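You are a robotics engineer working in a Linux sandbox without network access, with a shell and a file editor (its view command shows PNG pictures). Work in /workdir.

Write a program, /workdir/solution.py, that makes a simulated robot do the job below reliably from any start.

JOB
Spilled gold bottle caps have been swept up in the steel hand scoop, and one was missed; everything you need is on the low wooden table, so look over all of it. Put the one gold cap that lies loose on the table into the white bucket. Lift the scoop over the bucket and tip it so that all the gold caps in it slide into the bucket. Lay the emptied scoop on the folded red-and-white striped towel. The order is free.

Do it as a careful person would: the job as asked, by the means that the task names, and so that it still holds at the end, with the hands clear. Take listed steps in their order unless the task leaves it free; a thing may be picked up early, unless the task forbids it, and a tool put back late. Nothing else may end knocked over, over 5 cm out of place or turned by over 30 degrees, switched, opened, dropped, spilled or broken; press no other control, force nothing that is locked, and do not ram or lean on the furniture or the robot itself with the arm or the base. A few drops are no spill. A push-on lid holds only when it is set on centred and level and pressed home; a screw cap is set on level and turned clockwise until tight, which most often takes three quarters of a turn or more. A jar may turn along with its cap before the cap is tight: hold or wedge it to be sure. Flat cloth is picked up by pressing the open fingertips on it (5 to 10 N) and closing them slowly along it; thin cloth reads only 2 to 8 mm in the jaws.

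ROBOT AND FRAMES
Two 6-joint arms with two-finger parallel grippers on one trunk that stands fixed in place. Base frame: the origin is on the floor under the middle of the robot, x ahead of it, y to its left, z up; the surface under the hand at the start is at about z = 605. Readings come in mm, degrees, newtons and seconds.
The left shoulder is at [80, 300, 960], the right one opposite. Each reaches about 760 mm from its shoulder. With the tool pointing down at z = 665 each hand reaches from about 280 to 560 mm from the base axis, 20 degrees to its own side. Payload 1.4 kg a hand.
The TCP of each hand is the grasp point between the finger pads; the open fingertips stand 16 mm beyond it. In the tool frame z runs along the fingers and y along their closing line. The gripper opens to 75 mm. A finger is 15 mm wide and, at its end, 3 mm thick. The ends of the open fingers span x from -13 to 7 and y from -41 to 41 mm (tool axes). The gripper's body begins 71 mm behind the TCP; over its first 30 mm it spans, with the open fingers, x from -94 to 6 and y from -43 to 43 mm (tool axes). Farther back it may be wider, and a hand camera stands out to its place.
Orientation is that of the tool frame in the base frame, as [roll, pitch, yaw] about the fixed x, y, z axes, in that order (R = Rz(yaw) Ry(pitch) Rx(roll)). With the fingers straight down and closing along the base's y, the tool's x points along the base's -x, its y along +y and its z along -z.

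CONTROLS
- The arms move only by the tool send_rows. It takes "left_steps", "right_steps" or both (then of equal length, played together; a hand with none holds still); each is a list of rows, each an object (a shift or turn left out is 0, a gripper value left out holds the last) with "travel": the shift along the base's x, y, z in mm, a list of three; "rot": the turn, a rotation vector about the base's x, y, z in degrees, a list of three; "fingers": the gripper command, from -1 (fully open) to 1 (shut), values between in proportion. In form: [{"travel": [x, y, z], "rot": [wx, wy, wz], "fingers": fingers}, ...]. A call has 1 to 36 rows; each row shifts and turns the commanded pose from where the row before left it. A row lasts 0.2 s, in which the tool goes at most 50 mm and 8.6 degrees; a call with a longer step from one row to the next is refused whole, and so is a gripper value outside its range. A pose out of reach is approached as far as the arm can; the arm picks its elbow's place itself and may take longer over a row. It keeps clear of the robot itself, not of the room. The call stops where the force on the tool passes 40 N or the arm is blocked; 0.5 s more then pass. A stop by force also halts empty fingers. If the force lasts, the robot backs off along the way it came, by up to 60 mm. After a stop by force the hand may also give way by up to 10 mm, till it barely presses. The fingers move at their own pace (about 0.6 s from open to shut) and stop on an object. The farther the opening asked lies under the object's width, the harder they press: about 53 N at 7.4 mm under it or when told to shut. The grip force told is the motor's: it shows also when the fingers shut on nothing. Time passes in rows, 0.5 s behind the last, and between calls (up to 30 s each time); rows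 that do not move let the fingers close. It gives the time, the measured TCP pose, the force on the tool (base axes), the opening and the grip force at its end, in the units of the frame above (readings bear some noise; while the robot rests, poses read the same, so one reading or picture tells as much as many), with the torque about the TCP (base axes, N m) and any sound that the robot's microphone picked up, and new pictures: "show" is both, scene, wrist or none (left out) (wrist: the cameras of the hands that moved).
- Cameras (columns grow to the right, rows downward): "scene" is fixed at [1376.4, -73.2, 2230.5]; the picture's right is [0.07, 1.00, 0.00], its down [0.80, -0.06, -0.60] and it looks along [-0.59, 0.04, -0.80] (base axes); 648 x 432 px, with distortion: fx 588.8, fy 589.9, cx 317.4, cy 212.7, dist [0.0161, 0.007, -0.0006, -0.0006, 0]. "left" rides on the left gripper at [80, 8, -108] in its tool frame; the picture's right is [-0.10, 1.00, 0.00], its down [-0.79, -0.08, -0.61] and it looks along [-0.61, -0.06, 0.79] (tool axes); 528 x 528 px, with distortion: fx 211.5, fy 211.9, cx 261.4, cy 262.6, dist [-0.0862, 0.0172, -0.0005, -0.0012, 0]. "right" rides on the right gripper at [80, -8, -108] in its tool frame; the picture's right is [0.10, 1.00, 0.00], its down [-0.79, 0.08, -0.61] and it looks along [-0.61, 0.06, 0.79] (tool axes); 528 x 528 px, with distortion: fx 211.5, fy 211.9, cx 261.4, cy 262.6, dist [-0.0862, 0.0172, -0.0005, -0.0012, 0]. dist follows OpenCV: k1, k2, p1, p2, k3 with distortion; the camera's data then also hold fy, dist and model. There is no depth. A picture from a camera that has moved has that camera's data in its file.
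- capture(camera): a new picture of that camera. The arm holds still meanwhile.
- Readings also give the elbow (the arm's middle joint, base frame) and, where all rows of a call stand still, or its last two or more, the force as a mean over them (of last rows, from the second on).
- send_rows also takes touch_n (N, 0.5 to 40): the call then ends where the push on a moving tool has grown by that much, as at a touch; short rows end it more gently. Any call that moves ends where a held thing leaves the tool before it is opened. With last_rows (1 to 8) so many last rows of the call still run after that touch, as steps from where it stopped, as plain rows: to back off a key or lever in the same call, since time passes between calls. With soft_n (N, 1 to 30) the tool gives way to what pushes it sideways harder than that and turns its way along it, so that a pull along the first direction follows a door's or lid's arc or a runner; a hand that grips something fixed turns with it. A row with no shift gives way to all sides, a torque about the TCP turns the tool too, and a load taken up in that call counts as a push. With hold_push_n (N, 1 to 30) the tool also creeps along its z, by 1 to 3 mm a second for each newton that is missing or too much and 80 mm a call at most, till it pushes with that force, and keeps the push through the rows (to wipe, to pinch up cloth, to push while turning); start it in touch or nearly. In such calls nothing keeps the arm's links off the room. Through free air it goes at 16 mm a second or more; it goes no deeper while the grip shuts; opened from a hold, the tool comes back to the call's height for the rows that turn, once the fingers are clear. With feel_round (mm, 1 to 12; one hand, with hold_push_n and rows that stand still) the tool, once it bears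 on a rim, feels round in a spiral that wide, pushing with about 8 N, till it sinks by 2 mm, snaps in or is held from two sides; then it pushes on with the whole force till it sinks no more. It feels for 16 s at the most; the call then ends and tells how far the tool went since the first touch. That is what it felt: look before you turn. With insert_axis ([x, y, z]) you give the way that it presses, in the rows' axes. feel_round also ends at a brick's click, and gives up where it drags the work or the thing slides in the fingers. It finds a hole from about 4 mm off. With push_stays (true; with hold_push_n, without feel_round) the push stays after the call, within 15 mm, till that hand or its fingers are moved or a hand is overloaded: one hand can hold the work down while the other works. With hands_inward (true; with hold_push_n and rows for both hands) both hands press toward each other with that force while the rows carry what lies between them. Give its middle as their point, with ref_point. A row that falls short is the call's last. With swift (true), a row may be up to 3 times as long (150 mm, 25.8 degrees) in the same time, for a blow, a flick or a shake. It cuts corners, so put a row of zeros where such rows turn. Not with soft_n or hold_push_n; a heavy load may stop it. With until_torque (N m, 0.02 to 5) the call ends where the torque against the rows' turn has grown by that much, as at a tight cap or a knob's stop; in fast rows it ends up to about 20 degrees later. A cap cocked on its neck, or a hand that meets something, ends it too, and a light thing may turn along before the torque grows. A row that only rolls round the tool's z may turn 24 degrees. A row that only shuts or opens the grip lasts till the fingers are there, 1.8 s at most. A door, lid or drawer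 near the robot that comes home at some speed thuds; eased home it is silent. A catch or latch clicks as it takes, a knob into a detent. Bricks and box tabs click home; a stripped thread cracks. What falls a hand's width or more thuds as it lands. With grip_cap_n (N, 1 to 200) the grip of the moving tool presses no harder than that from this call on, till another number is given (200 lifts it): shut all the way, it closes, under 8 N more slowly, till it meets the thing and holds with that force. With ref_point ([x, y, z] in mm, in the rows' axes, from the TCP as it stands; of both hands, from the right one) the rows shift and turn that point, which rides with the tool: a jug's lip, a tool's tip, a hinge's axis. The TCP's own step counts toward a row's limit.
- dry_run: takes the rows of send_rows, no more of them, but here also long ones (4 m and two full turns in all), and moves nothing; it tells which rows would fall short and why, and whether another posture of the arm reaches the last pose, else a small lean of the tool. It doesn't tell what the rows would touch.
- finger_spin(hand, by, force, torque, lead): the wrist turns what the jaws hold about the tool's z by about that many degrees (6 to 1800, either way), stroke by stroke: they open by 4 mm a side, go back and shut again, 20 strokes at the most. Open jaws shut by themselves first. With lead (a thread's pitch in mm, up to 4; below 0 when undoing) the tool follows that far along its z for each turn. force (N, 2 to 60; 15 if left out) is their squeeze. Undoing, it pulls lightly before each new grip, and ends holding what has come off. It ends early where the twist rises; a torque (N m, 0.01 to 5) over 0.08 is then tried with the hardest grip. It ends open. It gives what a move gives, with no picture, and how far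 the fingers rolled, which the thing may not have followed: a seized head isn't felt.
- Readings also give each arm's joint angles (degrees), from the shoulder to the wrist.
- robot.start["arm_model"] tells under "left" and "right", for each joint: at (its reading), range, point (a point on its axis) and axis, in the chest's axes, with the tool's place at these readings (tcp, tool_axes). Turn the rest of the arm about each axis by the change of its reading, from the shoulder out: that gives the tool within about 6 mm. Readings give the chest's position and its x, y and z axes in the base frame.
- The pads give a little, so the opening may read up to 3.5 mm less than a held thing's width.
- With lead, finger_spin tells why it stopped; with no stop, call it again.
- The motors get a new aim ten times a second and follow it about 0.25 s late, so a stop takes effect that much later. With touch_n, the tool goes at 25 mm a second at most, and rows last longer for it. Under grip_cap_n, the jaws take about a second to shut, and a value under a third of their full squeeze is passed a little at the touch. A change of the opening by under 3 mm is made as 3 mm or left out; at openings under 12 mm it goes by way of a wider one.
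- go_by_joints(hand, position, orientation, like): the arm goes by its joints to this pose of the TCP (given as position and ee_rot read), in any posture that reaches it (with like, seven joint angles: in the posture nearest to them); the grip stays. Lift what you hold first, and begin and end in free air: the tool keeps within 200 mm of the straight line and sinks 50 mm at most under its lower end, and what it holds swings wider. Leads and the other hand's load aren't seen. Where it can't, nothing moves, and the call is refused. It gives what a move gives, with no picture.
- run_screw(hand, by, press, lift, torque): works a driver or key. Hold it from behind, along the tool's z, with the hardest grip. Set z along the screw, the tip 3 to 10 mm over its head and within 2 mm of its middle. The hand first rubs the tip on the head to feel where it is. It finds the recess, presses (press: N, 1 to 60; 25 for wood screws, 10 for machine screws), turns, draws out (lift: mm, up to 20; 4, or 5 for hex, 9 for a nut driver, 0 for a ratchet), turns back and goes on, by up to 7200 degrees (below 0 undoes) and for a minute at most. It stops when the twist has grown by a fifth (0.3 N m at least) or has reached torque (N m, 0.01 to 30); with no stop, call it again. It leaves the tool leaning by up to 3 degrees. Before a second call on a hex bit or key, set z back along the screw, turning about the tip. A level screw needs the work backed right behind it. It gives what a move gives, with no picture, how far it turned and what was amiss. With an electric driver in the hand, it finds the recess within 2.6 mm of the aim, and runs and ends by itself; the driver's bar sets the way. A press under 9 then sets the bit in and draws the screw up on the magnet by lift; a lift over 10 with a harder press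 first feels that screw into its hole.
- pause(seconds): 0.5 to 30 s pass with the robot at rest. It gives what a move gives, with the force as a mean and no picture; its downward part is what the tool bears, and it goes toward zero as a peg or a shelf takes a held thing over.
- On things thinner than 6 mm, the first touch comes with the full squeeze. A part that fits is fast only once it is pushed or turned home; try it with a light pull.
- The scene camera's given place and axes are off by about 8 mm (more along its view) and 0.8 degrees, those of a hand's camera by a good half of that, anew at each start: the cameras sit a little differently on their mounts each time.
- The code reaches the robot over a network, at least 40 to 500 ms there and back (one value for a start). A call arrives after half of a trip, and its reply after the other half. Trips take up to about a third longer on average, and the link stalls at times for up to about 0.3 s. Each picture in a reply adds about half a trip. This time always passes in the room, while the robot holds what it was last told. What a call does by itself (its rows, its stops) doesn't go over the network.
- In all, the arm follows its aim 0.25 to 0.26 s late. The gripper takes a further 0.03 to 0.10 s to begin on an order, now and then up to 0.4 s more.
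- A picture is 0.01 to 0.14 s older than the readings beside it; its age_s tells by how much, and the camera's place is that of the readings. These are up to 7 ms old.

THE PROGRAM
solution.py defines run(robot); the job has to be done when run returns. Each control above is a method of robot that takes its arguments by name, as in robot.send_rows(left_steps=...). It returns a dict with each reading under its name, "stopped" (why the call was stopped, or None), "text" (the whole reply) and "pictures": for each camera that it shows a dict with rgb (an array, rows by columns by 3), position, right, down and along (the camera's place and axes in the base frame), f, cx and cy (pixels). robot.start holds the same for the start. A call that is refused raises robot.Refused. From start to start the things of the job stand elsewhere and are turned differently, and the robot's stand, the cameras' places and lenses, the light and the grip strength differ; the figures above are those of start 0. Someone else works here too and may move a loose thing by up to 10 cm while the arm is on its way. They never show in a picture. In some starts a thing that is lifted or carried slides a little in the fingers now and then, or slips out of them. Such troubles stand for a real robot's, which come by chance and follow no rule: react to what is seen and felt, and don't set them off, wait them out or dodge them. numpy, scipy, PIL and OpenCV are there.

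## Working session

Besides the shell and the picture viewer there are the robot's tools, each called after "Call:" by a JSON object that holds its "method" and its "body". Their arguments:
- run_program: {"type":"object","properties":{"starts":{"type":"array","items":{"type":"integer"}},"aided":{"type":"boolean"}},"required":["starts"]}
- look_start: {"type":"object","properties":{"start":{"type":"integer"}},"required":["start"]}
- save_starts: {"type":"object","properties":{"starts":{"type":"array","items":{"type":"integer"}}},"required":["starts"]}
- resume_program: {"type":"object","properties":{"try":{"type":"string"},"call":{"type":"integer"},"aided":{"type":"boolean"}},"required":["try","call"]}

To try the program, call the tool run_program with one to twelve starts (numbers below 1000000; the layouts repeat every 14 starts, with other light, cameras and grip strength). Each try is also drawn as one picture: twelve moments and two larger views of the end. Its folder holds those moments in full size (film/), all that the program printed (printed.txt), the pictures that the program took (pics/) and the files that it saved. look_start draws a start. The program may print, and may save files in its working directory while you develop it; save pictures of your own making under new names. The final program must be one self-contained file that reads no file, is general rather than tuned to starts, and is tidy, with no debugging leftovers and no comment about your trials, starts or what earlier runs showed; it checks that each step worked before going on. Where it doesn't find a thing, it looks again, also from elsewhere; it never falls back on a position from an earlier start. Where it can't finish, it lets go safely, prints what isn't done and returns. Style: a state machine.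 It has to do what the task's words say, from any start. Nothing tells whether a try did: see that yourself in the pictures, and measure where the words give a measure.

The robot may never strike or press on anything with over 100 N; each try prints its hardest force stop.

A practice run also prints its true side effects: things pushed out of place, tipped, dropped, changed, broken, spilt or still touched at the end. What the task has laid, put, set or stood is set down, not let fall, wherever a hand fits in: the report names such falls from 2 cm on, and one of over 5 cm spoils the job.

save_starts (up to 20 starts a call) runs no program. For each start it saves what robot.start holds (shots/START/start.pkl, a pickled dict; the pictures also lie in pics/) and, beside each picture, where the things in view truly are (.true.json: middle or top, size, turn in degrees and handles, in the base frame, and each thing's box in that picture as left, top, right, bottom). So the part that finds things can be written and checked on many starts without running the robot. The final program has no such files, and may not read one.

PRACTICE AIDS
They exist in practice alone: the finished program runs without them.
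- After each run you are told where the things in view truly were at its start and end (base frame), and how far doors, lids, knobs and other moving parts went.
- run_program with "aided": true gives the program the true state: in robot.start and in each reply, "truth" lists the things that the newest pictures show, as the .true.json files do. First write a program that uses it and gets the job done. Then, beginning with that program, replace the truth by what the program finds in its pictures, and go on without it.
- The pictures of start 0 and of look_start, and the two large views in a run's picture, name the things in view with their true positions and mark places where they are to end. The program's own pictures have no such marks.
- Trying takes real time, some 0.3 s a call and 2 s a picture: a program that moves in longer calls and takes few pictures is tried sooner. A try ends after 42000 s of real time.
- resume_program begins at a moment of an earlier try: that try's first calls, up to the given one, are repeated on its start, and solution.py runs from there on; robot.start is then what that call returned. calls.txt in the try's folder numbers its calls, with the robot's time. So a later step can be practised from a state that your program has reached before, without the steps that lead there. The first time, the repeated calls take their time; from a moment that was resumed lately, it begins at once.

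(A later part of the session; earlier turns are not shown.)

```bash
cd /workdir && wc -l src/*.py dev/*.py && cat src/00_head.py src/30_arm.py
```

```text
   150 src/00_head.py
   115 src/10_see.py
   198 src/11_find.py
   256 src/20_plan.py
   114 src/30_arm.py
   450 src/40_job.py
    17 dev/a1.py
    17 dev/a2.py
    16 dev/a3.py
    28 dev/a4.py
    26 dev/a5.py
    18 dev/a6.py
    78 dev/aided_job.py
    32 dev/common.py
    34 dev/data.py
    47 dev/drills.py
    10 dev/ed.py
    39 dev/kin.py
    55 dev/logger.py
    17 dev/moves.py
    75 dev/posefit.py
    18 dev/probe3.py
    23 dev/probe_head.py
    12 dev/sheet.py
    19 dev/sum.py
    18 dev/t_all.py
    12 dev/t_bucket.py
    20 dev/t_cast.py
    21 dev/t_cast2.py
    26 dev/t_edge.py
    19 dev/t_find.py
     8 dev/t_gain.py
    22 dev/t_hold.py
    17 dev/t_near.py
    16 dev/t_plan.py
    13 dev/t_plan2.py
    18 dev/t_plan3.py
    11 dev/t_pour.py
    10 dev/t_scoop_low.py
    21 dev/t_scoop_stats.py
    16 dev/t_scoop_z.py
    32 dev/t_stress.py
    18 dev/t_towel.py
    24 dev/views.py
  2206 total
"""Put the loose gold cap into the bucket, empty the scoop into it and lay the scoop on the towel.

Lengths are in mm and angles in degrees, in the base frame.  A pose is the vector
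[x, y, z, yaw, pitch, bank].  With all three angles at zero the fingers point down and close
along y; pitch swings them away from the hand's camera and bank leans them sideways.
"""
import re
from dataclasses import dataclass
from enum import Enum, auto

import cv2
import numpy as np
from scipy import ndimage
from scipy.optimize import differential_evolution
from scipy.spatial.transform import Rotation

X, Y, Z, YAW, PITCH, BANK = range(6)
UP = np.array([0.0, 0.0, 1.0])
MIRROR = np.array([1.0, -1.0, 1.0])
FINGERS_DOWN = np.diag([-1.0, 1.0, -1.0])

TABLE_Z = 605.0
CAP_RADIUS, CAP_HEIGHT = 16.0, 16.0
RIM_Z, RIM_RADIUS = 868.0, 137.0
FLOOR_Z, FLOOR_RADIUS = 609.0, 100.0
TOWEL_Z, TOWEL_SIDE = 620.0, 160.0
HANDLE_Z = 630.0
TRAVEL_Z = 935.0
PINCH = np.array([-2.0, 0.0, 8.0])
FULL_GAP = 75.0

# The scoop's frame: origin where the handle meets the back plate, x along the handle.
LIP = np.array([-130.0, 0.0, -22.0])
HOLLOW = np.array([-58.0, 0.0, -8.0])
SOLE = np.array([-33.0, 0.0, -25.0])
GRIP = np.array([30.0, 0.0, 0.0])


# ---------------------------------------------------------------- geometry

def turn(rotvec):
    return Rotation.from_rotvec(rotvec, degrees=True).as_matrix()


def turn_between(first, second):
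    return Rotation.from_matrix(second @ np.swapaxes(first, -1, -2)).as_rotvec(degrees=True)


def heading(angle):
    return np.stack([np.cos(np.radians(angle)), np.sin(np.radians(angle))], -1)


def bearing(vector):
    return np.degrees(np.arctan2(vector[1], vector[0]))


def apart(first, second):
    """Horizontal distance."""
    return np.linalg.norm(np.asarray(first)[..., :2] - np.asarray(second)[..., :2], axis=-1)


def over(value, limit):
    return np.maximum(value - limit, 0.0)


def ramp(value, low, high):
    return np.clip((value - low) / (high - low), 0.0, 1.0)


def grid(*ranges):
    return np.stack(np.meshgrid(*ranges, indexing="ij"), -1).reshape(-1, len(ranges))


def circle(radius, z, count=48):
    return np.c_[radius * heading(np.arange(count) * 360 / count), np.full(count, z)]


def outline(chains, facing, spacing):
    """Points and outward normals along counter-clockwise chains of corners, and their mirror image."""
    points, normals = [], []
    for chain in map(np.array, chains):
        for start, edge in zip(chain, np.diff(chain, axis=0)):
            count = int(np.ceil(np.linalg.norm(edge) / spacing))
            normal = np.cross(edge, facing)
            points += [start + edge * (index + 0.5) / count for index in range(count)]
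            normals += [normal / np.linalg.norm(normal)] * count
    return tuple(np.vstack([each, each * MIRROR]) for each in (points, normals))


def raised(pose, height):
    return pose + np.eye(6)[Z] * height


def wrapped(angle):
    return (angle + 180) % 360 - 180


def difference(pose, other):
    return np.r_[pose[:3] - other[:3], wrapped(pose[3:] - other[3:])]


def tool_axes(pose):
    angles = np.stack([pose[..., YAW], pose[..., BANK], -pose[..., PITCH]], -1)
    return Rotation.from_euler("ZXY", angles, degrees=True).as_matrix() @ FINGERS_DOWN


def from_tool(pose, points):
    return pose[:3] + points @ tool_axes(pose).T


def pose_from(position, axes):
    yaw, bank, pitch = Rotation.from_matrix(axes @ FINGERS_DOWN).as_euler("ZXY", degrees=True)
    return np.array([*position, yaw, -pitch, bank])


@dataclass
class Cap:
    """A cap's middle and, if it stands on its edge, the bearing of its axis."""
    middle: np.ndarray
    axis: float = None

    def askew(self, yaw):
        """How far a hand with that yaw has to turn to close squarely on it."""
        return 0.0 if self.axis is None else wrapped(2 * (self.axis - yaw)) / 2


@dataclass
class Frame:
    """Where the scoop is, or many such places at once: in the base frame or in the tool frame."""
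    origin: np.ndarray
    axes: np.ndarray

    def turned(self, vectors):
        return vectors @ np.swapaxes(self.axes, -1, -2)

    def place(self, points):
        return (self.origin if self.origin.ndim == 1 else self.origin[:, None]) + self.turned(points)

    def moved(self, changes):
        """Shifted and turned about the gripped point, along and about its own axes."""
        axes = self.axes @ turn(changes[..., 3:])
        return Frame(self.place(GRIP + changes[..., :3]) - axes @ GRIP, axes)

    def in_tool(self, pose):
        return Frame((self.origin - pose[:3]) @ tool_axes(pose), tool_axes(pose).T @ self.axes)

    def in_base(self, pose):
        return Frame(from_tool(pose, self.origin), tool_axes(pose) @ self.axes)


# ---------------------------------------------------------------- the arms

FELL_SHORT = re.compile(r"out of reach.*?row (\d+).*?short by ([\d.]+) mm and ([\d.]+) degrees")


class Setback(Exception):
    """A step did not work; the robot backs off, looks afresh and tries again."""


class Arm:
    """One arm with its camera: the last readings, the pose last told, and the way back up."""

    def __init__(self, robot, name):
        self.robot, self.name = robot, name
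        self.side = 1 if name == "left" else -1
        self._read(robot.start)
        self.aim = self.pose.copy()
        self.way_out = [raised(self.pose, TRAVEL_Z - self.pose[Z])]
        self.cast = colour_cast(View(robot.start["pictures"][name], self.pose, self.gap))
        self.mount_errors = []
        self._calibrate(robot.start["pictures"][name])

    def _read(self, reply):
        axes = Rotation.from_euler("xyz", reply[self.name + "_ee_rot"], degrees=True).as_matrix()
        self.pose = pose_from(reply[self.name + "_position"], axes)
        self.gap = reply[self.name + "_finger_gap"]

    def _calibrate(self, picture):
        self.mount_errors.append(mount_error(View(picture, self.pose, self.gap, self.cast)))

    def _send(self, rows, **options):
        reply = self.robot.send_rows(**{self.name + "_steps": rows}, **options)
        self._read(reply)
        return reply

    def _play(self, poses):
        """Sends poses as rows, and goes on after a row that falls a little short."""
        while len(poses):
            part = np.vstack([self.aim, poses[:36]])
            axes = tool_axes(part)
            reply = self._send([{"travel": shift.tolist(), "rot": rot.tolist()} for shift, rot
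                                in zip(np.diff(part[:, :3], axis=0), turn_between(axes[:-1], axes[1:]))])
            if reply["stopped"]:
                self.aim = self.aim + difference(self.pose, self.aim)
                raise Setback(reply["stopped"].split(";")[0])
            short = FELL_SHORT.search(reply["text"])
            row = int(short[1]) if short else len(part) - 1
            shortfall = np.repeat([float(short[2]), float(short[3])] if short else [0, 0], 3)
            error = np.clip(difference(self.pose, part[row]), -shortfall, shortfall)
            self.aim = part[row] + error
            if shortfall[X] > 25 or shortfall[YAW] > 10:
                raise Setback(f"the {self.name} arm cannot reach")
            poses = poses[row:] + np.outer(np.linspace(1, 0, len(poses) - row + 1)[1:], error)

    def _rows(self, waypoints, speed):
        path = trace([self.aim, *waypoints])
        axes = tool_axes(path)
        effort = np.maximum(np.linalg.norm(np.diff(path[:, :3], axis=0), axis=1) / (0.2 * speed),
                            np.linalg.norm(turn_between(axes[:-1], axes[1:]), axis=1) / (0.045 * speed))
        progress = np.r_[0, np.cumsum(effort + 1e-9)]
        count = int(np.ceil(progress[-1])) + 2
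        pace = np.minimum(3, np.minimum(np.arange(count) + 1, count - np.arange(count)))
        marks = np.cumsum(pace) / pace.sum() * progress[-1]
        return np.stack([np.interp(marks, progress, column) for column in path.T], 1)

    def move(self, waypoints, speed=160.0):
        """Goes through the waypoints, starting and ending gently."""
        if len(waypoints):
            self._play(self._rows(waypoints, speed))

    def retreat(self, speed=160.0):
        """Rises the way it came down."""
        self.move([pose for pose in self.way_out if pose[Z] > self.aim[Z] + 10], speed)
        self.way_out = []

    def lower(self, shaft, slack):
        """Sinks in short steps until it is slack under the shaft's bottom or rests on something.

        The soft arm is steered sideways onto the shaft.  A touch shows as a height that no
        longer follows the command.
        """
        free_lag = np.clip(self.pose[Z] - self.aim[Z], 2, 9)
        for count in range(20):
            height = self.pose[Z]
            left = height - shaft[0, Z] + slack
            if left < 2:
                break
            step = np.clip(left / 2, 4, 8)
            goal = np.array([np.interp(height - step, shaft[:, Z], column) for column in shaft.T])
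            goal[:2] = self.aim[:2] + 0.7 * (goal - self.pose)[:2]
            goal[Z] = self.aim[Z] - step
            self._play(blend(self.aim, goal, [0.5, 1.0]))
            pressed = self.pose[Z] - self.aim[Z] - free_lag
            stalled = count > 0 and height - self.pose[Z] < 1.5
            if pressed > (9 if stalled else 16):
                self._play(blend(self.aim, raised(self.aim, pressed), [0.5, 1.0]))
                break

    def rest(self):
        self._read(self.robot.pause(seconds=0.5))

    def open(self, gap):
        self._send([{"fingers": 1 - 2 * gap / FULL_GAP}] * 2)

    def grip(self, force):
        self._send([{"fingers": 1.0}] * 3, grip_cap_n=force)

    def look(self):
        picture = self.robot.capture(camera=self.name)["pictures"][self.name]
        if len(self.mount_errors) < 5 and self.gap > 50 and self.pose[Z] > TABLE_Z + 100:
            self._calibrate(picture)
        return View(picture, self.pose, self.gap, self.cast, np.median(self.mount_errors, 0))
```

```bash
cd /workdir && cat src/40_job.py
```

```text
# ---------------------------------------------------------------- the job

# Places to look from, for the left hand; the first is also where a hand waits.
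STATIONS = np.array([(330, 330, 960, 0, 5, 0), (440, 60, 960, -32, 15, 0), (330, 130, 960, -32, -5, 0),
                     (500, 320, 950, 0, 22, 0), (470, 350, 940, -75, 0, 0)], float)
OWN_SIDE = 280.0
OPEN_GAP = 62.0
CAP_FORCE, FULL_FORCE = 20.0, 200.0
MOST_SETBACKS = 7


class State(Enum):
    SURVEY = auto()
    PICK_CAP = auto()
    PUT_CAP = auto()
    RETURN_CAP = auto()
    PICK_SCOOP = auto()
    POUR = auto()
    LAY_SCOOP = auto()
    RECOVER = auto()
    LET_GO = auto()
    FINISH = auto()
    DONE = auto()


def still_there(found, what):
    if found is None:
        raise Setback(f"the {what} is no longer there")
    return found


class Job:
    """The state machine: each state is the method of that name, and returns the next state."""

    def __init__(self, robot):
        self.robot = robot
        self.arms = [Arm(robot, "right"), Arm(robot, "left")]
        self.bucket = self.watched_bucket = self.towel = self.cap = self.scoop = None
        self.picked_from = self.first_hold = self.hold = None
        self.cap_in_bucket = self.scoop_empty = self.scoop_laid = self.maybe_spilled = False
        self.part = "bucket"
        self.setbacks = {"bucket": 0, "cap": 0, "scoop": 0}

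    def run(self):
        state = State.SURVEY
        while state is not State.DONE and sum(self.setbacks.values()) < 4 * MOST_SETBACKS:
            try:
                state = getattr(self, state.name.lower())()
            except (Setback, self.robot.Refused) as setback:
                print(f"{state.name}: {setback}")
                self.setbacks[self.part] += 1
                state = State.RECOVER
        self.report()

    # ------------------------------------------------------------ states

    def survey(self):
        """Looks over the table and chooses what to do next."""
        self.part = "bucket"
        if self.given_up():
            return State.FINISH
        if self.bucket is None:
            self.bucket = self.search(find_bucket, "bucket")
        if not self.scoop_laid:
            self.scoop = self.look_for(self.lying_scoop, self.arms[::-1])

        self.part = "cap"
        if not self.given_up():
            everywhere = self.maybe_spilled or not self.cap_in_bucket
            self.cap = self.look_for(self.loose_cap, self.arms, STATIONS if everywhere else STATIONS[:1])
            if self.cap is not None:
                return State.PICK_CAP

        self.part = "scoop"
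        if self.given_up() or (self.scoop_empty and self.scoop_laid):
            return State.FINISH
        if self.scoop is None:
            raise Setback("the scoop is not to be seen")
        return State.PICK_SCOOP

    def pick_cap(self):
        def plan():
            planner = self.planner(arm)
            return self.checked(planner, planner.shaft(planner.cap_grasp(self.cap)), "cap", least_room=-12)

        def correction(view):
            view.hide(bucket_shape(self.bucket, -30))
            last, self.cap = self.cap, still_there(find_cap(view, self.cap.middle, 150), "cap")
            turned = self.cap.askew(view.pose[YAW]) - last.askew(view.pose[YAW])
            return np.r_[self.cap.middle - last.middle, turned, 0, 0]

        arm = self.arm = min(self.arms, key=self.effort_for_cap)
        self.post_watcher()
        self.measure_bucket(arm)
        arm.open(OPEN_GAP)
        self.grasp(plan, correction, slack=14, play=(9, 12, 14), force=CAP_FORCE, widths=(12, 38))
        spilled = self.cap_in_bucket and self.scoop is not None
        return State.RETURN_CAP if spilled and arm is self.nearer_arm(self.scoop.origin) else State.PUT_CAP

    def put_cap(self):
        """Sets the cap down on the bucket's floor."""
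        def plan():
            planner = Planner(arm.side, self.bucket, arm.gap + 10)
            bottom = planner.floor_pose()
            if not planner.allows([bottom], least_room=-6):
                raise Setback("the hand does not get down into the bucket")
            return planner.shaft(bottom)

        def correction(view):
            shift = still_there(find_bucket(view), "bucket") - self.bucket
            shift *= 0.5 if np.linalg.norm(shift) < 25 else 1
            self.bucket = self.bucket + shift
            return np.r_[shift, 0, 0, 0, 0]

        arm = self.arm
        arm.retreat()
        shaft = self.approach(plan, correction, levels=(9,))
        arm.move(shaft[:0:-1], speed=90)
        arm.lower(shaft, slack=3)
        if arm.pose[Z] > max(shaft[0, Z] + 10, FLOOR_Z + CAP_HEIGHT + 35):
            raise Setback("the hand is held up above the bucket's floor")
        self.release(arm.gap + 10)
        arm.retreat(speed=110)
        if not shows_gold(arm.look(), [*self.bucket, 0] + circle(FLOOR_RADIUS + 20, FLOOR_Z)):
            raise Setback("no cap shows in the bucket")
        self.cap_in_bucket = True
        return State.SURVEY

    def return_cap(self):
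        """Sets a cap that has come out of the scoop back into it."""
        def plan():
            planner = Planner(arm.side, self.bucket, arm.gap + 10)
            cap = Cap(self.scoop.place(HOLLOW), bearing(self.scoop.axes[:, X]))
            return self.checked(planner, planner.shaft(planner.cap_grasp(cap)), "scoop")

        self.setbacks["cap"] += 1
        arm = self.arm
        arm.retreat()
        shaft = self.approach(plan, lambda view: self.follow_scoop(view, HOLLOW), levels=(7, 3))
        arm.move(shaft[2:0:-1], speed=100)
        arm.lower(shaft, slack=0)
        self.release(arm.gap + 10)
        self.scoop_empty = self.scoop_laid = False
        arm.move(shaft[1:4], speed=100)
        if not shows_gold(self.look_over_scoop(), bowl_shape(self.scoop, 0)):
            raise Setback("no cap shows in the scoop")
        return State.SURVEY

    def pick_scoop(self):
        """Takes the scoop by its handle.  Held the wrong way round, it is first laid on the towel."""
        def plan():
            planner = self.planner(arm)
            return self.checked(planner, planner.shaft(planner.handle_grasp(self.scoop)), "scoop's handle")

        arm = self.arm = self.nearer_arm(self.scoop.origin)
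        if self.towel is None:
            self.towel = self.search(self.whole_towel, "towel")
        self.post_watcher()
        self.measure_bucket(arm)
        arm.open(OPEN_GAP)
        self.scoop_laid = False
        self.grasp(plan, lambda view: self.follow_scoop(view, GRIP),
                   slack=0, play=(22, 10, 13), force=FULL_FORCE, widths=(11, 27))
        self.hold = self.first_hold = self.scoop.in_tool(arm.pose)
        self.hold.origin -= self.hold.place(GRIP) * [1, 1, 0.5]
        return State.LAY_SCOOP if self.scoop_empty or self.hold.place(LIP)[X] < 0 else State.POUR

    def pour(self):
        """Tips the scoop over the bucket, while the other hand's camera watches it run empty."""
        arm, watcher = self.arm, self.other(self.arm)
        arm.retreat(speed=100)
        self.look_past_scoop()
        for _ in range(3):
            planner = self.planner(arm)
            tipping = self.checked(planner, planner.pour(), "bucket's opening")
            self.travel(arm, tipping[0])
            self.look_past_scoop()
            if not self.follow_bucket() and self.lip_slid(planner) < 15:
                break
        arm.move(tipping[1:], speed=100)
        try:
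            for _ in range(4):
                self.scoop_empty = not shows_gold(watcher.look(), bowl_shape(self.hold.in_base(arm.pose), 40))
                if self.scoop_empty:
                    return State.LAY_SCOOP
                arm.move([raised(tipping[-1], 25), tipping[-2], tipping[-1]] * 2, speed=180)
            raise Setback("a cap stays in the scoop")
        finally:
            if self.holding():
                self.look_past_scoop()
                arm.move(raised(tipping[::-1], self.lip_slid(planner)), speed=120)

    def lay_scoop(self):
        def plan():
            planner = self.planner(arm)
            return self.checked(planner, planner.shaft(planner.lay(self.towel)), "towel")

        def correction(view):
            planner = self.planner(arm)
            last, self.towel = self.towel, find_towel(self.look_past_scoop(view), near=self.towel)
            shift = still_there(self.towel, "towel") - last
            return np.r_[shift[:2], 0, 0, 0, 0] if self.lip_slid(planner) < 15 else None

        arm = self.arm
        arm.retreat(speed=100)
        if self.towel is None:
            self.towel = self.search(self.whole_towel, "towel")
        shaft = self.approach(plan, correction, levels=(3, 1))
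        arm.lower(shaft, slack=0)
        if arm.pose[Z] > shaft[0, Z] + 25:
            raise Setback("the scoop is held up above the towel")
        self.scoop = self.hold.in_base(arm.pose)
        self.release(50)
        arm.move(shaft[1:4], speed=100)
        self.check_laid()
        return State.SURVEY

    def recover(self):
        """Backs off after a setback, and goes on from what the hand still holds."""
        self.arm.retreat(speed=100)
        self.arm.rest()
        if not self.holding():
            if self.picked_from is not None:
                self.maybe_spilled |= self.hold is not None and not self.scoop_empty
                self.release(OPEN_GAP)
            self.bucket = None
            return State.SURVEY
        if self.given_up():
            return State.LET_GO
        if self.hold is None:
            self.measure_bucket(self.arm)
            return State.PUT_CAP
        self.measure_bucket(self.other(self.arm))
        self.post_watcher()
        return State.LAY_SCOOP if self.scoop_empty else State.POUR

    def let_go(self):
        """Sets what the hand holds down where it was picked up."""
        arm, shaft = self.arm, self.picked_from
        self.travel(arm, shaft[-1])
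        arm.way_out = shaft
        arm.move(shaft[:1:-1], speed=100)
        arm.lower(shaft, slack=0)
        self.release(OPEN_GAP)
        return State.SURVEY

    def finish(self):
        for arm in self.arms:
            self.travel(arm, self.station(arm, STATIONS[0]))
        return State.DONE

    def report(self):
        left = [words for done, words in ((self.cap_in_bucket and self.cap is None, "a loose cap is not in the bucket"),
                                          (self.scoop_empty, "the scoop is not emptied into the bucket"),
                                          (self.scoop_laid, "the scoop is not on the towel")) if not done]
        if left:
            print("Not done: " + "; ".join(left) + ".")
        elif self.maybe_spilled:
            print("The job is done, except for any cap that rolled off the table when the scoop slipped.")
        else:
            print("The job is done.")

    # ------------------------------------------------------------ moving

    def given_up(self):
        return self.setbacks[self.part] >= MOST_SETBACKS

    def holding(self):
        return self.picked_from is not None and self.arm.gap > 8

    def other(self, arm):
        return self.arms[arm is self.arms[0]]

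    def nearer_arm(self, place):
        return min(self.arms, key=lambda arm: apart(arm_base(arm.side), place))

    def planner(self, arm):
        return Planner(arm.side, self.bucket, arm.gap, self.hold if arm is self.arm else None)

    def effort_for_cap(self, arm):
        planner = Planner(arm.side, self.bucket, OPEN_GAP)
        return planner.cost(planner.cap_grasp(self.cap)[None])[0] + 0.2 * apart(arm_base(arm.side), self.cap.middle)

    @staticmethod
    def checked(planner, poses, what, least_room=0.0):
        if not planner.allows(poses, least_room):
            raise Setback(f"the arm does not get at the {what}")
        return poses

    @staticmethod
    def station(arm, pose):
        return pose * [1, arm.side, 1, arm.side, 1, arm.side]

    def travel(self, arm, pose):
        """Rises and goes to a pose above all that stands near, after the other hand has made room."""
        other = self.other(arm)
        goals = [(arm, pose)]
        if len(other.way_out) or other.side * other.aim[Y] < OWN_SIDE:
            goals.insert(0, (other, self.station(other, STATIONS[0])))
        for mover, goal in goals:
            mover.retreat()
            if abs(goal - mover.aim).max() > 1:
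                mover.move(self.planner(mover).route(mover.aim, goal), speed=160 if self.hold is None else 120)

    def approach(self, plan, correction, levels):
        """Comes down a planned shaft, looks at each of these levels of it, and follows what it sees.

        A small correction shifts the shaft; after a large one, or None, it is planned anew.
        """
        arm = self.arm
        for _ in range(5):
            shaft = plan()
            top = shaft[levels[0]]
            across = [raised(arm.aim, top[Z] - arm.aim[Z]), top]
            if not (len(arm.way_out) and self.planner(arm).allows(trace([arm.aim, *across]), least_room=20)):
                self.travel(arm, shaft[-1])
                across = shaft[levels[0]:-1][::-1]
                if len(across) and self.follow_bucket():
                    continue
            arm.way_out = shaft
            arm.move(across)
            if self.follow_bucket():
                continue
            for level, lower in zip(levels, [*levels[1:], levels[-1]]):
                shift = correction(arm.look())
                if shift is None or np.linalg.norm(shift) > 20 or not self.planner(arm).allows(shaft[:level] + shift):
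                    break
                shaft[:level + 1] += shift
                arm.move(shaft[lower:max(level, lower + 1)][::-1], speed=100)
            else:
                return shaft
        raise Setback("the hand's goal does not stay put")

    def grasp(self, plan, correction, slack, play, force, widths):
        """Brings the fingers round a thing, makes sure that it is between them, and closes them."""
        arm = self.arm
        shaft = self.approach(plan, correction, levels=(4, 1))
        arm.lower(shaft, slack)
        off = shaft[0] + correction(arm.look()) - arm.pose
        if (abs(off[:3] @ turn(arm.pose[YAW] * UP)) > play).any():
            raise Setback("the fingers are not round it")
        arm.grip(force)
        if not widths[0] < arm.gap < widths[1]:
            arm.open(OPEN_GAP)
            raise Setback("the fingers did not close on it")
        self.picked_from = shaft

    def release(self, gap):
        self.picked_from = self.hold = None
        self.arm.open(gap)

    # ------------------------------------------------------------ looking

    def look_for(self, find, arms, stations=STATIONS):
        """Looks from one place after another, with the free hands, until something is found."""
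        for station in stations:
            for arm in arms:
                if arm is not self.arm or self.hold is None:
                    self.travel(arm, self.station(arm, station))
                    found = find(arm.look())
                    if found is not None:
                        return found
        return None

    def search(self, find, what):
        found = self.look_for(find, [self.arm, self.other(self.arm)])
        if found is None:
            raise Setback(f"the {what} is not to be seen")
        return found

    def lying_scoop(self, view):
        view.hide(bucket_shape(self.bucket, 20))
        return find_scoop(view)

    def whole_towel(self, view):
        view.hide(bucket_shape(self.bucket, 20))
        return find_towel(view)

    def loose_cap(self, view):
        view.hide(bucket_shape(self.bucket, 0))
        if self.scoop is not None:
            view.hide(np.vstack([bowl_shape(self.scoop, 25), self.scoop.place(3 * GRIP + circle(30, 0))]))
        return find_cap(view, view.pose, 350)

    def measure_bucket(self, arm):
        """Measures the bucket from close above, as this arm's own readings have it."""
        base = arm_base(arm.side)[:2]
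        yaw = bearing(self.bucket - base)
        self.travel(arm, np.array([*base + min(apart(self.bucket, base) - 45, 500) * heading(yaw), 950, yaw, 18, 0]))
        self.bucket = still_there(find_bucket(arm.look()), "bucket")

    def post_watcher(self):
        """Has the free hand stand by with its camera on the bucket."""
        watcher = self.other(self.arm)
        place = np.array([370.0, watcher.side * max(300.0, watcher.side * self.bucket[Y] + 270)])
        wish = np.array([*place, 1050, bearing(self.bucket - place), 48, 0])
        play = np.array([60, 15, 20, 25, 5, 0])
        self.travel(watcher, self.planner(watcher).eased(wish, wish, wish - play, wish + play))
        self.watched_bucket = find_bucket(watcher.look())

    def follow_bucket(self):
        """Tells whether the free hand has seen the bucket move, and notes its new place."""
        seen = find_bucket(self.other(self.arm).look())
        if seen is None or self.watched_bucket is None or apart(seen, self.watched_bucket) < 15:
            return False
        self.bucket, self.watched_bucket = self.bucket + seen - self.watched_bucket, seen
        if len(self.arm.way_out):
            self.arm.way_out = self.planner(self.arm).shaft(self.arm.aim)
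        return True

    def look_past_scoop(self, view=None):
        """Notes how the scoop sits in the hand, and returns the view of the rest."""
        view = view or self.arm.look()
        self.hold = find_hold(view, self.first_hold) or self.hold
        view.hide(bowl_shape(self.hold.in_base(view.pose), 3))
        return view

    def lip_slid(self, planner):
        """How far the scoop's lip has moved in the hand since the planner was made."""
        return np.linalg.norm(self.hold.place(LIP) - planner.hold.place(LIP))

    def follow_scoop(self, view, point):
        """Notes where the scoop lies, and tells by how much that point of it and its yaw have changed."""
        last, self.scoop = self.scoop, still_there(find_scoop(view, near=self.scoop), "scoop")
        return np.r_[self.scoop.place(point) - last.place(point), turn_between(last.axes, self.scoop.axes)[Z], 0, 0]

    def look_over_scoop(self):
        """Looks at the whole of the scoop that lies under the hand."""
        arm, above = self.arm, self.arm.aim
        wish = np.r_[self.scoop.place(SOLE)[:2], above[Z], above[YAW], 0, above[BANK]]
        play = np.array([30, 30, 0, 0, 8, 8])
        arm.move([self.planner(arm).eased(wish, above, wish - play, wish + play)])
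        view = arm.look()
        arm.move([above])
        self.scoop = find_scoop(view, near=self.scoop) or self.scoop
        return view

    def check_laid(self):
        view = self.look_over_scoop()
        self.scoop_empty &= not shows_gold(view, bowl_shape(self.scoop, 0))
        view.hide(bowl_shape(self.scoop, 3))
        self.towel = find_towel(view, near=self.towel)
        self.scoop_laid = self.towel is not None and apart(self.scoop.place(SOLE), self.towel) < 40
        if not (self.scoop_empty and self.scoop_laid):
            raise Setback("the scoop does not lie empty on the towel")


def run(robot):
    Job(robot).run()
```

```bash
cd /workdir && cat src/20_plan.py
```

```text
# ---------------------------------------------------------------- planning

WRIST = np.array([-44.0, 0.0, -166.0])
UPPER_ARM, FOREARM, WRIST_LINK = 264.0, 252.3, 74.0
ELBOW_CRANK = np.radians(13.76)
CHEST_FRONT, CHEST_TOP = 140.0, 1000.0

# Balls (x, y, z, radius) round the wrist's motors (outward, sideways, along) and round the scoop.
WRIST_BALLS = np.array(
    [(88, 24 * np.cos(a), 24 * np.sin(a), 6) for a in np.radians([0, 45, 90, 135, 180])]
    + [(88, 17, -40, 6), (88, -17, -40, 6), (60, 0, 0, 30), (60, 0, -20, 30),
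       (0, 10, -74, 33), (0, -10, -74, 33), (0, 0, -45, 38)])
SCOOP_BALLS = np.array(
    [(x, y, z, 5) for x in (-3, -40, -80)
     for y, z in ((-33, 9), (-27, -10), (0, -20), (27, -10), (33, 9))]
    + [(-112, -26, -11, 5), (-112, 26, -11, 5), (-127, 0, -20, 5), (50, 0, 3, 10), (76, 0, 6, 10)],
    float)


def hand_balls(side, gap):
    """Balls round the hand in the tool frame; the first four are the ends of the fingers."""
    half = gap / 2
    pairs = [(-3, half, 9, 7), (-10, half, -12, 14), (0, half + 8, -35, 10), (-25, half + 5, -35, 13)]
    pairs += [(x, half + 14, -58, 12) for x in (-2, -30, -58, -86)]
    pairs += [(x, 32, -80, 14) for x in (-4, -44, -84)]
    balls = [(x, sign * y, z, r) for x, y, z, r in pairs for sign in (-1, 1)]
    balls += [(-82, 0, -85, 16), (-82, 0, -112, 18)]
    balls += [(87 + x, 8 * side + y, -117 + z, 3)
              for x, z in ((13, 2), (2, -13), (-13, -2), (-2, 13)) for y in (-10, 10)]
    balls += [(-44, 0, z, 31) for z in (-105, -125, -145, -165, -185)]
    balls += [(x, 6 * side, -120, 8) for x in (5, 25, 45, 62)]
    return np.array(balls, float)


def arm_base(side):
    return np.array([60.0, 300.0 * side, 960.0])


def posture(side, poses):
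    """How far poses overstrain the joints, and the balls round the wrist and the forearm."""
    def dot(a, b):
        return (a * b).sum(-1)

    def swung(angle):
        return outward * np.sin(angle)[:, None] + UP * np.cos(angle)[:, None]

    axes = tool_axes(poses)
    wrist = poses[:, :3] + axes @ WRIST
    outward = (wrist - arm_base(side)) * [1, 1, 0]
    outward /= np.linalg.norm(outward, axis=1, keepdims=True)
    sideways = np.cross(UP, outward)
    slope = np.arctan2(dot(axes[..., Z], outward), axes[:, Z, Z]) % (2 * np.pi)
    along = swung(slope)
    motor = np.cross(along, sideways)
    hinge = wrist - WRIST_LINK * along
    span = hinge - arm_base(side) - 20 * outward
    reach = np.linalg.norm(span, axis=1)
    bend = np.arccos(np.clip(
        (reach ** 2 - UPPER_ARM ** 2 - FOREARM ** 2) / (2 * UPPER_ARM * FOREARM), -1, 1))
    shoulder = (np.arctan2(dot(span, outward), span[:, Z])
                - np.arctan2(FOREARM * np.sin(bend), UPPER_ARM + FOREARM * np.cos(bend)))
    forearm = shoulder + bend + ELBOW_CRANK
    joints = np.degrees([shoulder, slope - forearm,
                         np.arcsin(np.clip(dot(axes[..., Z], sideways), -1, 1)),
                         np.arctan2(dot(axes[..., Y], motor), -dot(axes[..., X], motor))]).T
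    strain = 2 * over(abs(joints), [112, 83, 78, 113]).sum(1) + over(abs(reach - 350), 158)

    lengths = np.arange(30, 200, 20)
    centres = np.concatenate(
        [wrist[:, None] + WRIST_BALLS[:, :3] @ np.stack([motor, sideways, along], 1),
         hinge[:, None] - lengths[:, None] * swung(forearm)[:, None]], 1)
    return strain, centres, np.r_[WRIST_BALLS[:, 3], np.full(len(lengths), 30)]


def bucket_distance(points, bucket, inside):
    """Distance of points from the bucket and its bail; below zero on the wrong side of the wall."""
    radius, z = apart(points, bucket), points[..., Z]
    share = np.clip((z - TABLE_Z) / (RIM_Z - TABLE_Z), 0, 1)
    beyond_wall = radius - (FLOOR_RADIUS + 2 + share * (RIM_RADIUS - FLOOR_RADIUS - 7))
    across = np.where(inside, -beyond_wall, beyond_wall)
    from_wall = np.where(z < RIM_Z, across, np.hypot(across, z - RIM_Z)) - 2
    return np.minimum(from_wall, np.hypot(radius - RIM_RADIUS - 8, z - RIM_Z + 22) - 12)


def minimise(cost, low, high, rounds=50):
    """The best point of a box, for a cost that takes many points at once."""
    return differential_evolution(
        lambda points: cost(points.T), list(zip(low, high)), maxiter=rounds, popsize=20, tol=0,
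        seed=0, recombination=0.9, polish=False, vectorized=True, updating="deferred").x


def best_of(cost, low, high, axis, parts=2, rounds=40):
    """As minimise, but with a search of its own for each slice of the box along one axis."""
    cuts = np.linspace(low[axis], high[axis], parts + 1)
    cut = np.arange(len(low)) == axis
    options = np.array([minimise(cost, np.where(cut, first, low), np.where(cut, last, high), rounds)
                        for first, last in zip(cuts, cuts[1:])])
    return options[cost(options).argmin()]


def bringing(point, target, angles):
    """The poses with these angles that bring a point of the tool frame to the target."""
    poses = np.concatenate([np.zeros_like(angles), angles], -1)
    poses[..., :3] = target - tool_axes(poses) @ point
    return poses


def blend(first, second, shares):
    """Poses on the way from one to the other, along which the wrist goes straight."""
    wrists = from_tool(first, WRIST) + np.outer(shares, from_tool(second, WRIST) - from_tool(first, WRIST))
    return bringing(WRIST, wrists, first[3:] + np.outer(shares, second[3:] - first[3:]))


def trace(waypoints, parts=30):
    shares = np.linspace(0, 1, parts + 1)[1:]
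    return np.vstack([waypoints[0]] + [blend(a, b, shares) for a, b in zip(waypoints, waypoints[1:])])


@dataclass
class Planner:
    """Finds poses that one arm reaches while it and a held scoop keep off the bucket and the table."""
    side: int
    bucket: np.ndarray
    gap: float
    hold: Frame = None

    def judge(self, poses):
        """For each pose: how far it is beyond the robot's limits, and the room left round the arm."""
        strain, centres, radii = posture(self.side, poses)
        balls, may_touch, lead = hand_balls(self.side, self.gap), 4, np.zeros(3)
        if self.hold is not None:
            balls = np.vstack([np.c_[self.hold.place(SCOOP_BALLS[:, :3]), SCOOP_BALLS[:, 3]], balls])
            may_touch, lead = may_touch + len(SCOOP_BALLS), self.hold.place(LIP)
        axes = tool_axes(poses)
        centres = np.concatenate([poses[:, None, :3] + balls[:, :3] @ np.swapaxes(axes, 1, 2), centres], 1)
        radii = np.r_[balls[:, 3], radii]
        room = (centres[..., Z] - radii)[:, may_touch:].min(1) - TABLE_Z + 10
        from_chest = np.hypot(over(centres[..., X], CHEST_FRONT), over(centres[..., Z], CHEST_TOP))
        strain += over(radii + 15, from_chest).max(1)
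        if self.bucket is not None:
            inside = apart(poses[:, :3] + axes @ lead, self.bucket)[:, None] < FLOOR_RADIUS + 10
            room = np.minimum(room, (bucket_distance(centres, self.bucket, inside) - radii).min(1))
        return strain, room

    def cost(self, poses, ample=35.0):
        strain, room = self.judge(poses)
        return 10 * strain + over(ample, room) + 2 * over(12.0, room) + 6 * over(3.0, room)

    def allows(self, poses, least_room=0.0):
        strain, room = self.judge(np.array(poses))
        return strain.max() < 8 and room.min() > least_room

    def eased(self, pose, before, low, high, ample=35.0):
        """The pose, changed within bounds so that it and the way to it are in reach and clear."""
        def cost(trials):
            change = ((trials - pose) * [1, 1, 1, 2, 4, 4]) ** 2
            return self.cost(trials, ample) + self.cost((trials + before) / 2, ample) + 0.012 * change.sum(1)

        return minimise(cost, low, high, rounds=20) if cost(pose[None]) > 0 else pose

    def shaft(self, bottom):
        """Poses from the bottom one up to the travel height."""
        step = np.array([40, 40, 0, 15, 8, 8] if self.hold is None else [40, 40, 0, 15, 0, 0])
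        poses = [bottom]
        for z in np.linspace(bottom[Z], TRAVEL_Z, 10)[1:]:
            straight = raised(poses[-1], z - poses[-1][Z])
            play = step * (0.5 if len(poses) == 1 else 1)
            poses.append(self.eased(straight, poses[-1], straight - play, straight + play))
        return np.array(poses)

    def route(self, start, goal):
        """Waypoints from one pose above the bucket's height to another."""
        play = np.array([90, 90, 0, 0, 20, 20] if self.hold is None else [90, 90, 0, 20, 4, 8])
        poses = [start]
        for pose in blend(start, goal, np.arange(1, 6) / 6):
            poses.append(self.eased(pose, poses[-1], pose - play, raised(pose + play, 80), ample=60))
        return [*poses[1:], goal]

    def cap_grasp(self, cap):
        """The pose that has a cap between the ends of the fingers."""
        plain = bearing(cap.middle - arm_base(self.side))

        def cost(angles):
            poses = bringing(PINCH, cap.middle, angles)
            return (self.cost(poses) + self.cost(raised(poses, 45)) + 0.6 * abs(cap.askew(angles[:, 0]))
                    + (abs(angles - [plain, 0, 0]) * [0.05, 0.5, 2.0]).sum(1) + 6 * over(abs(angles[:, 2]), 5))

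        return bringing(PINCH, cap.middle, best_of(cost, [plain - 115, -25, -12], [plain + 115, 28, 12], axis=0))

    def floor_pose(self):
        """A roomy pose that has a held cap on the bucket's floor, or as near to it as the arm gets."""
        plain = bearing(self.bucket - arm_base(self.side)[:2])
        z = FLOOR_Z + CAP_HEIGHT + 1

        def cost(poses):
            lift = poses[:, Z] - z
            return self.cost(poses) + 0.01 * (poses[:, PITCH:] ** 2).sum(1) + 0.4 * lift + 0.035 * lift ** 2

        return best_of(cost, [*self.bucket - 70, z, plain - 125, -30, -30],
                       [*self.bucket + 70, z + 45, plain + 125, 30, 30], axis=YAW, rounds=80)

    def handle_grasp(self, scoop):
        """The most upright pose that closes across the handle, if it can be with the camera over the bowl."""
        def cost(poses):
            return (self.cost(poses) + self.cost(raised(poses, 55))
                    + 0.5 * abs(poses[:, PITCH] - 5) + 2 * abs(poses[:, BANK]))

        for sign in 1, -1:
            fixed = [*scoop.place(GRIP), bearing(sign * scoop.axes[:, X])]
            pose = minimise(cost, [*fixed, -25, -25], [*fixed, 36, 25], rounds=25)
            if self.allows([pose]):
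                break
        return pose

    def level(self):
        """The yaw, pitch and bank at which the held scoop is level with its handle along x."""
        return pose_from(np.zeros(3), self.hold.axes.T)[3:]

    def pour(self):
        """Poses that tip the held scoop from about level to nearly upright, its lip over the bucket."""
        heights = RIM_Z + np.array([70.0, 50.0, 20.0, -5.0, -20.0, -25.0])
        share = np.linspace(0, 1, len(heights))[:, None]

        def stages(trials):
            """Per stage: the lip's offset from the bucket's axis, and the scoop's yaw, tip and bank."""
            return trials[:, None, :5] * (1 - share) + trials[:, None, 5:] * share

        def poses(trials):
            chain = stages(trials).reshape(-1, 5)
            lips = np.c_[chain[:, :2] + self.bucket, np.tile(heights, len(trials))]
            return bringing(self.hold.place(LIP), lips, chain[:, 2:] + self.level())

        def cost(trials):
            first, last, chain = trials[:, :5], trials[:, 5:], stages(trials)
            stray = apart(chain, [0, 0]) + 0.8 * abs(chain[..., 4])
            return (self.cost(poses(trials), 30).reshape(len(trials), -1).sum(1)
                    + (chain ** 2 @ [0.004, 0.004, 0, 0, 0.03] + 6 * over(stray, 90)).sum(1)
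                    + 0.2 * abs(first[:, 2] - last[:, 2]) + 0.05 * abs(first[:, 2])
                    + 2 * first[:, 3] - 3 * last[:, 3])

        yaw = 40 * self.side
        return poses(minimise(cost, [-90, -90, yaw - 90, -5, -36, -90, -90, yaw - 90, 74, -36],
                              [90, 90, yaw + 90, 12, 36, 90, 90, yaw + 90, 84, 36], rounds=90)[None])

    def lay(self, towel):
        """The pose that rests the held scoop on the middle of the towel, by preference corner to corner."""
        def poses(angles):
            return bringing(self.hold.place(SOLE), [*towel[:2], TOWEL_Z + 1], wrapped(angles + self.level()))

        def cost(angles):
            return (self.cost(poses(angles), 50) + self.cost(raised(poses(angles), 100), 50)
                    + abs(angles) @ [0.05, 8, 3] + 0.2 * abs((angles[:, 0] - towel[2]) % 90 - 45))

        return poses(best_of(cost, [-120, -4, -12], [120, 6, 12], axis=0))
```

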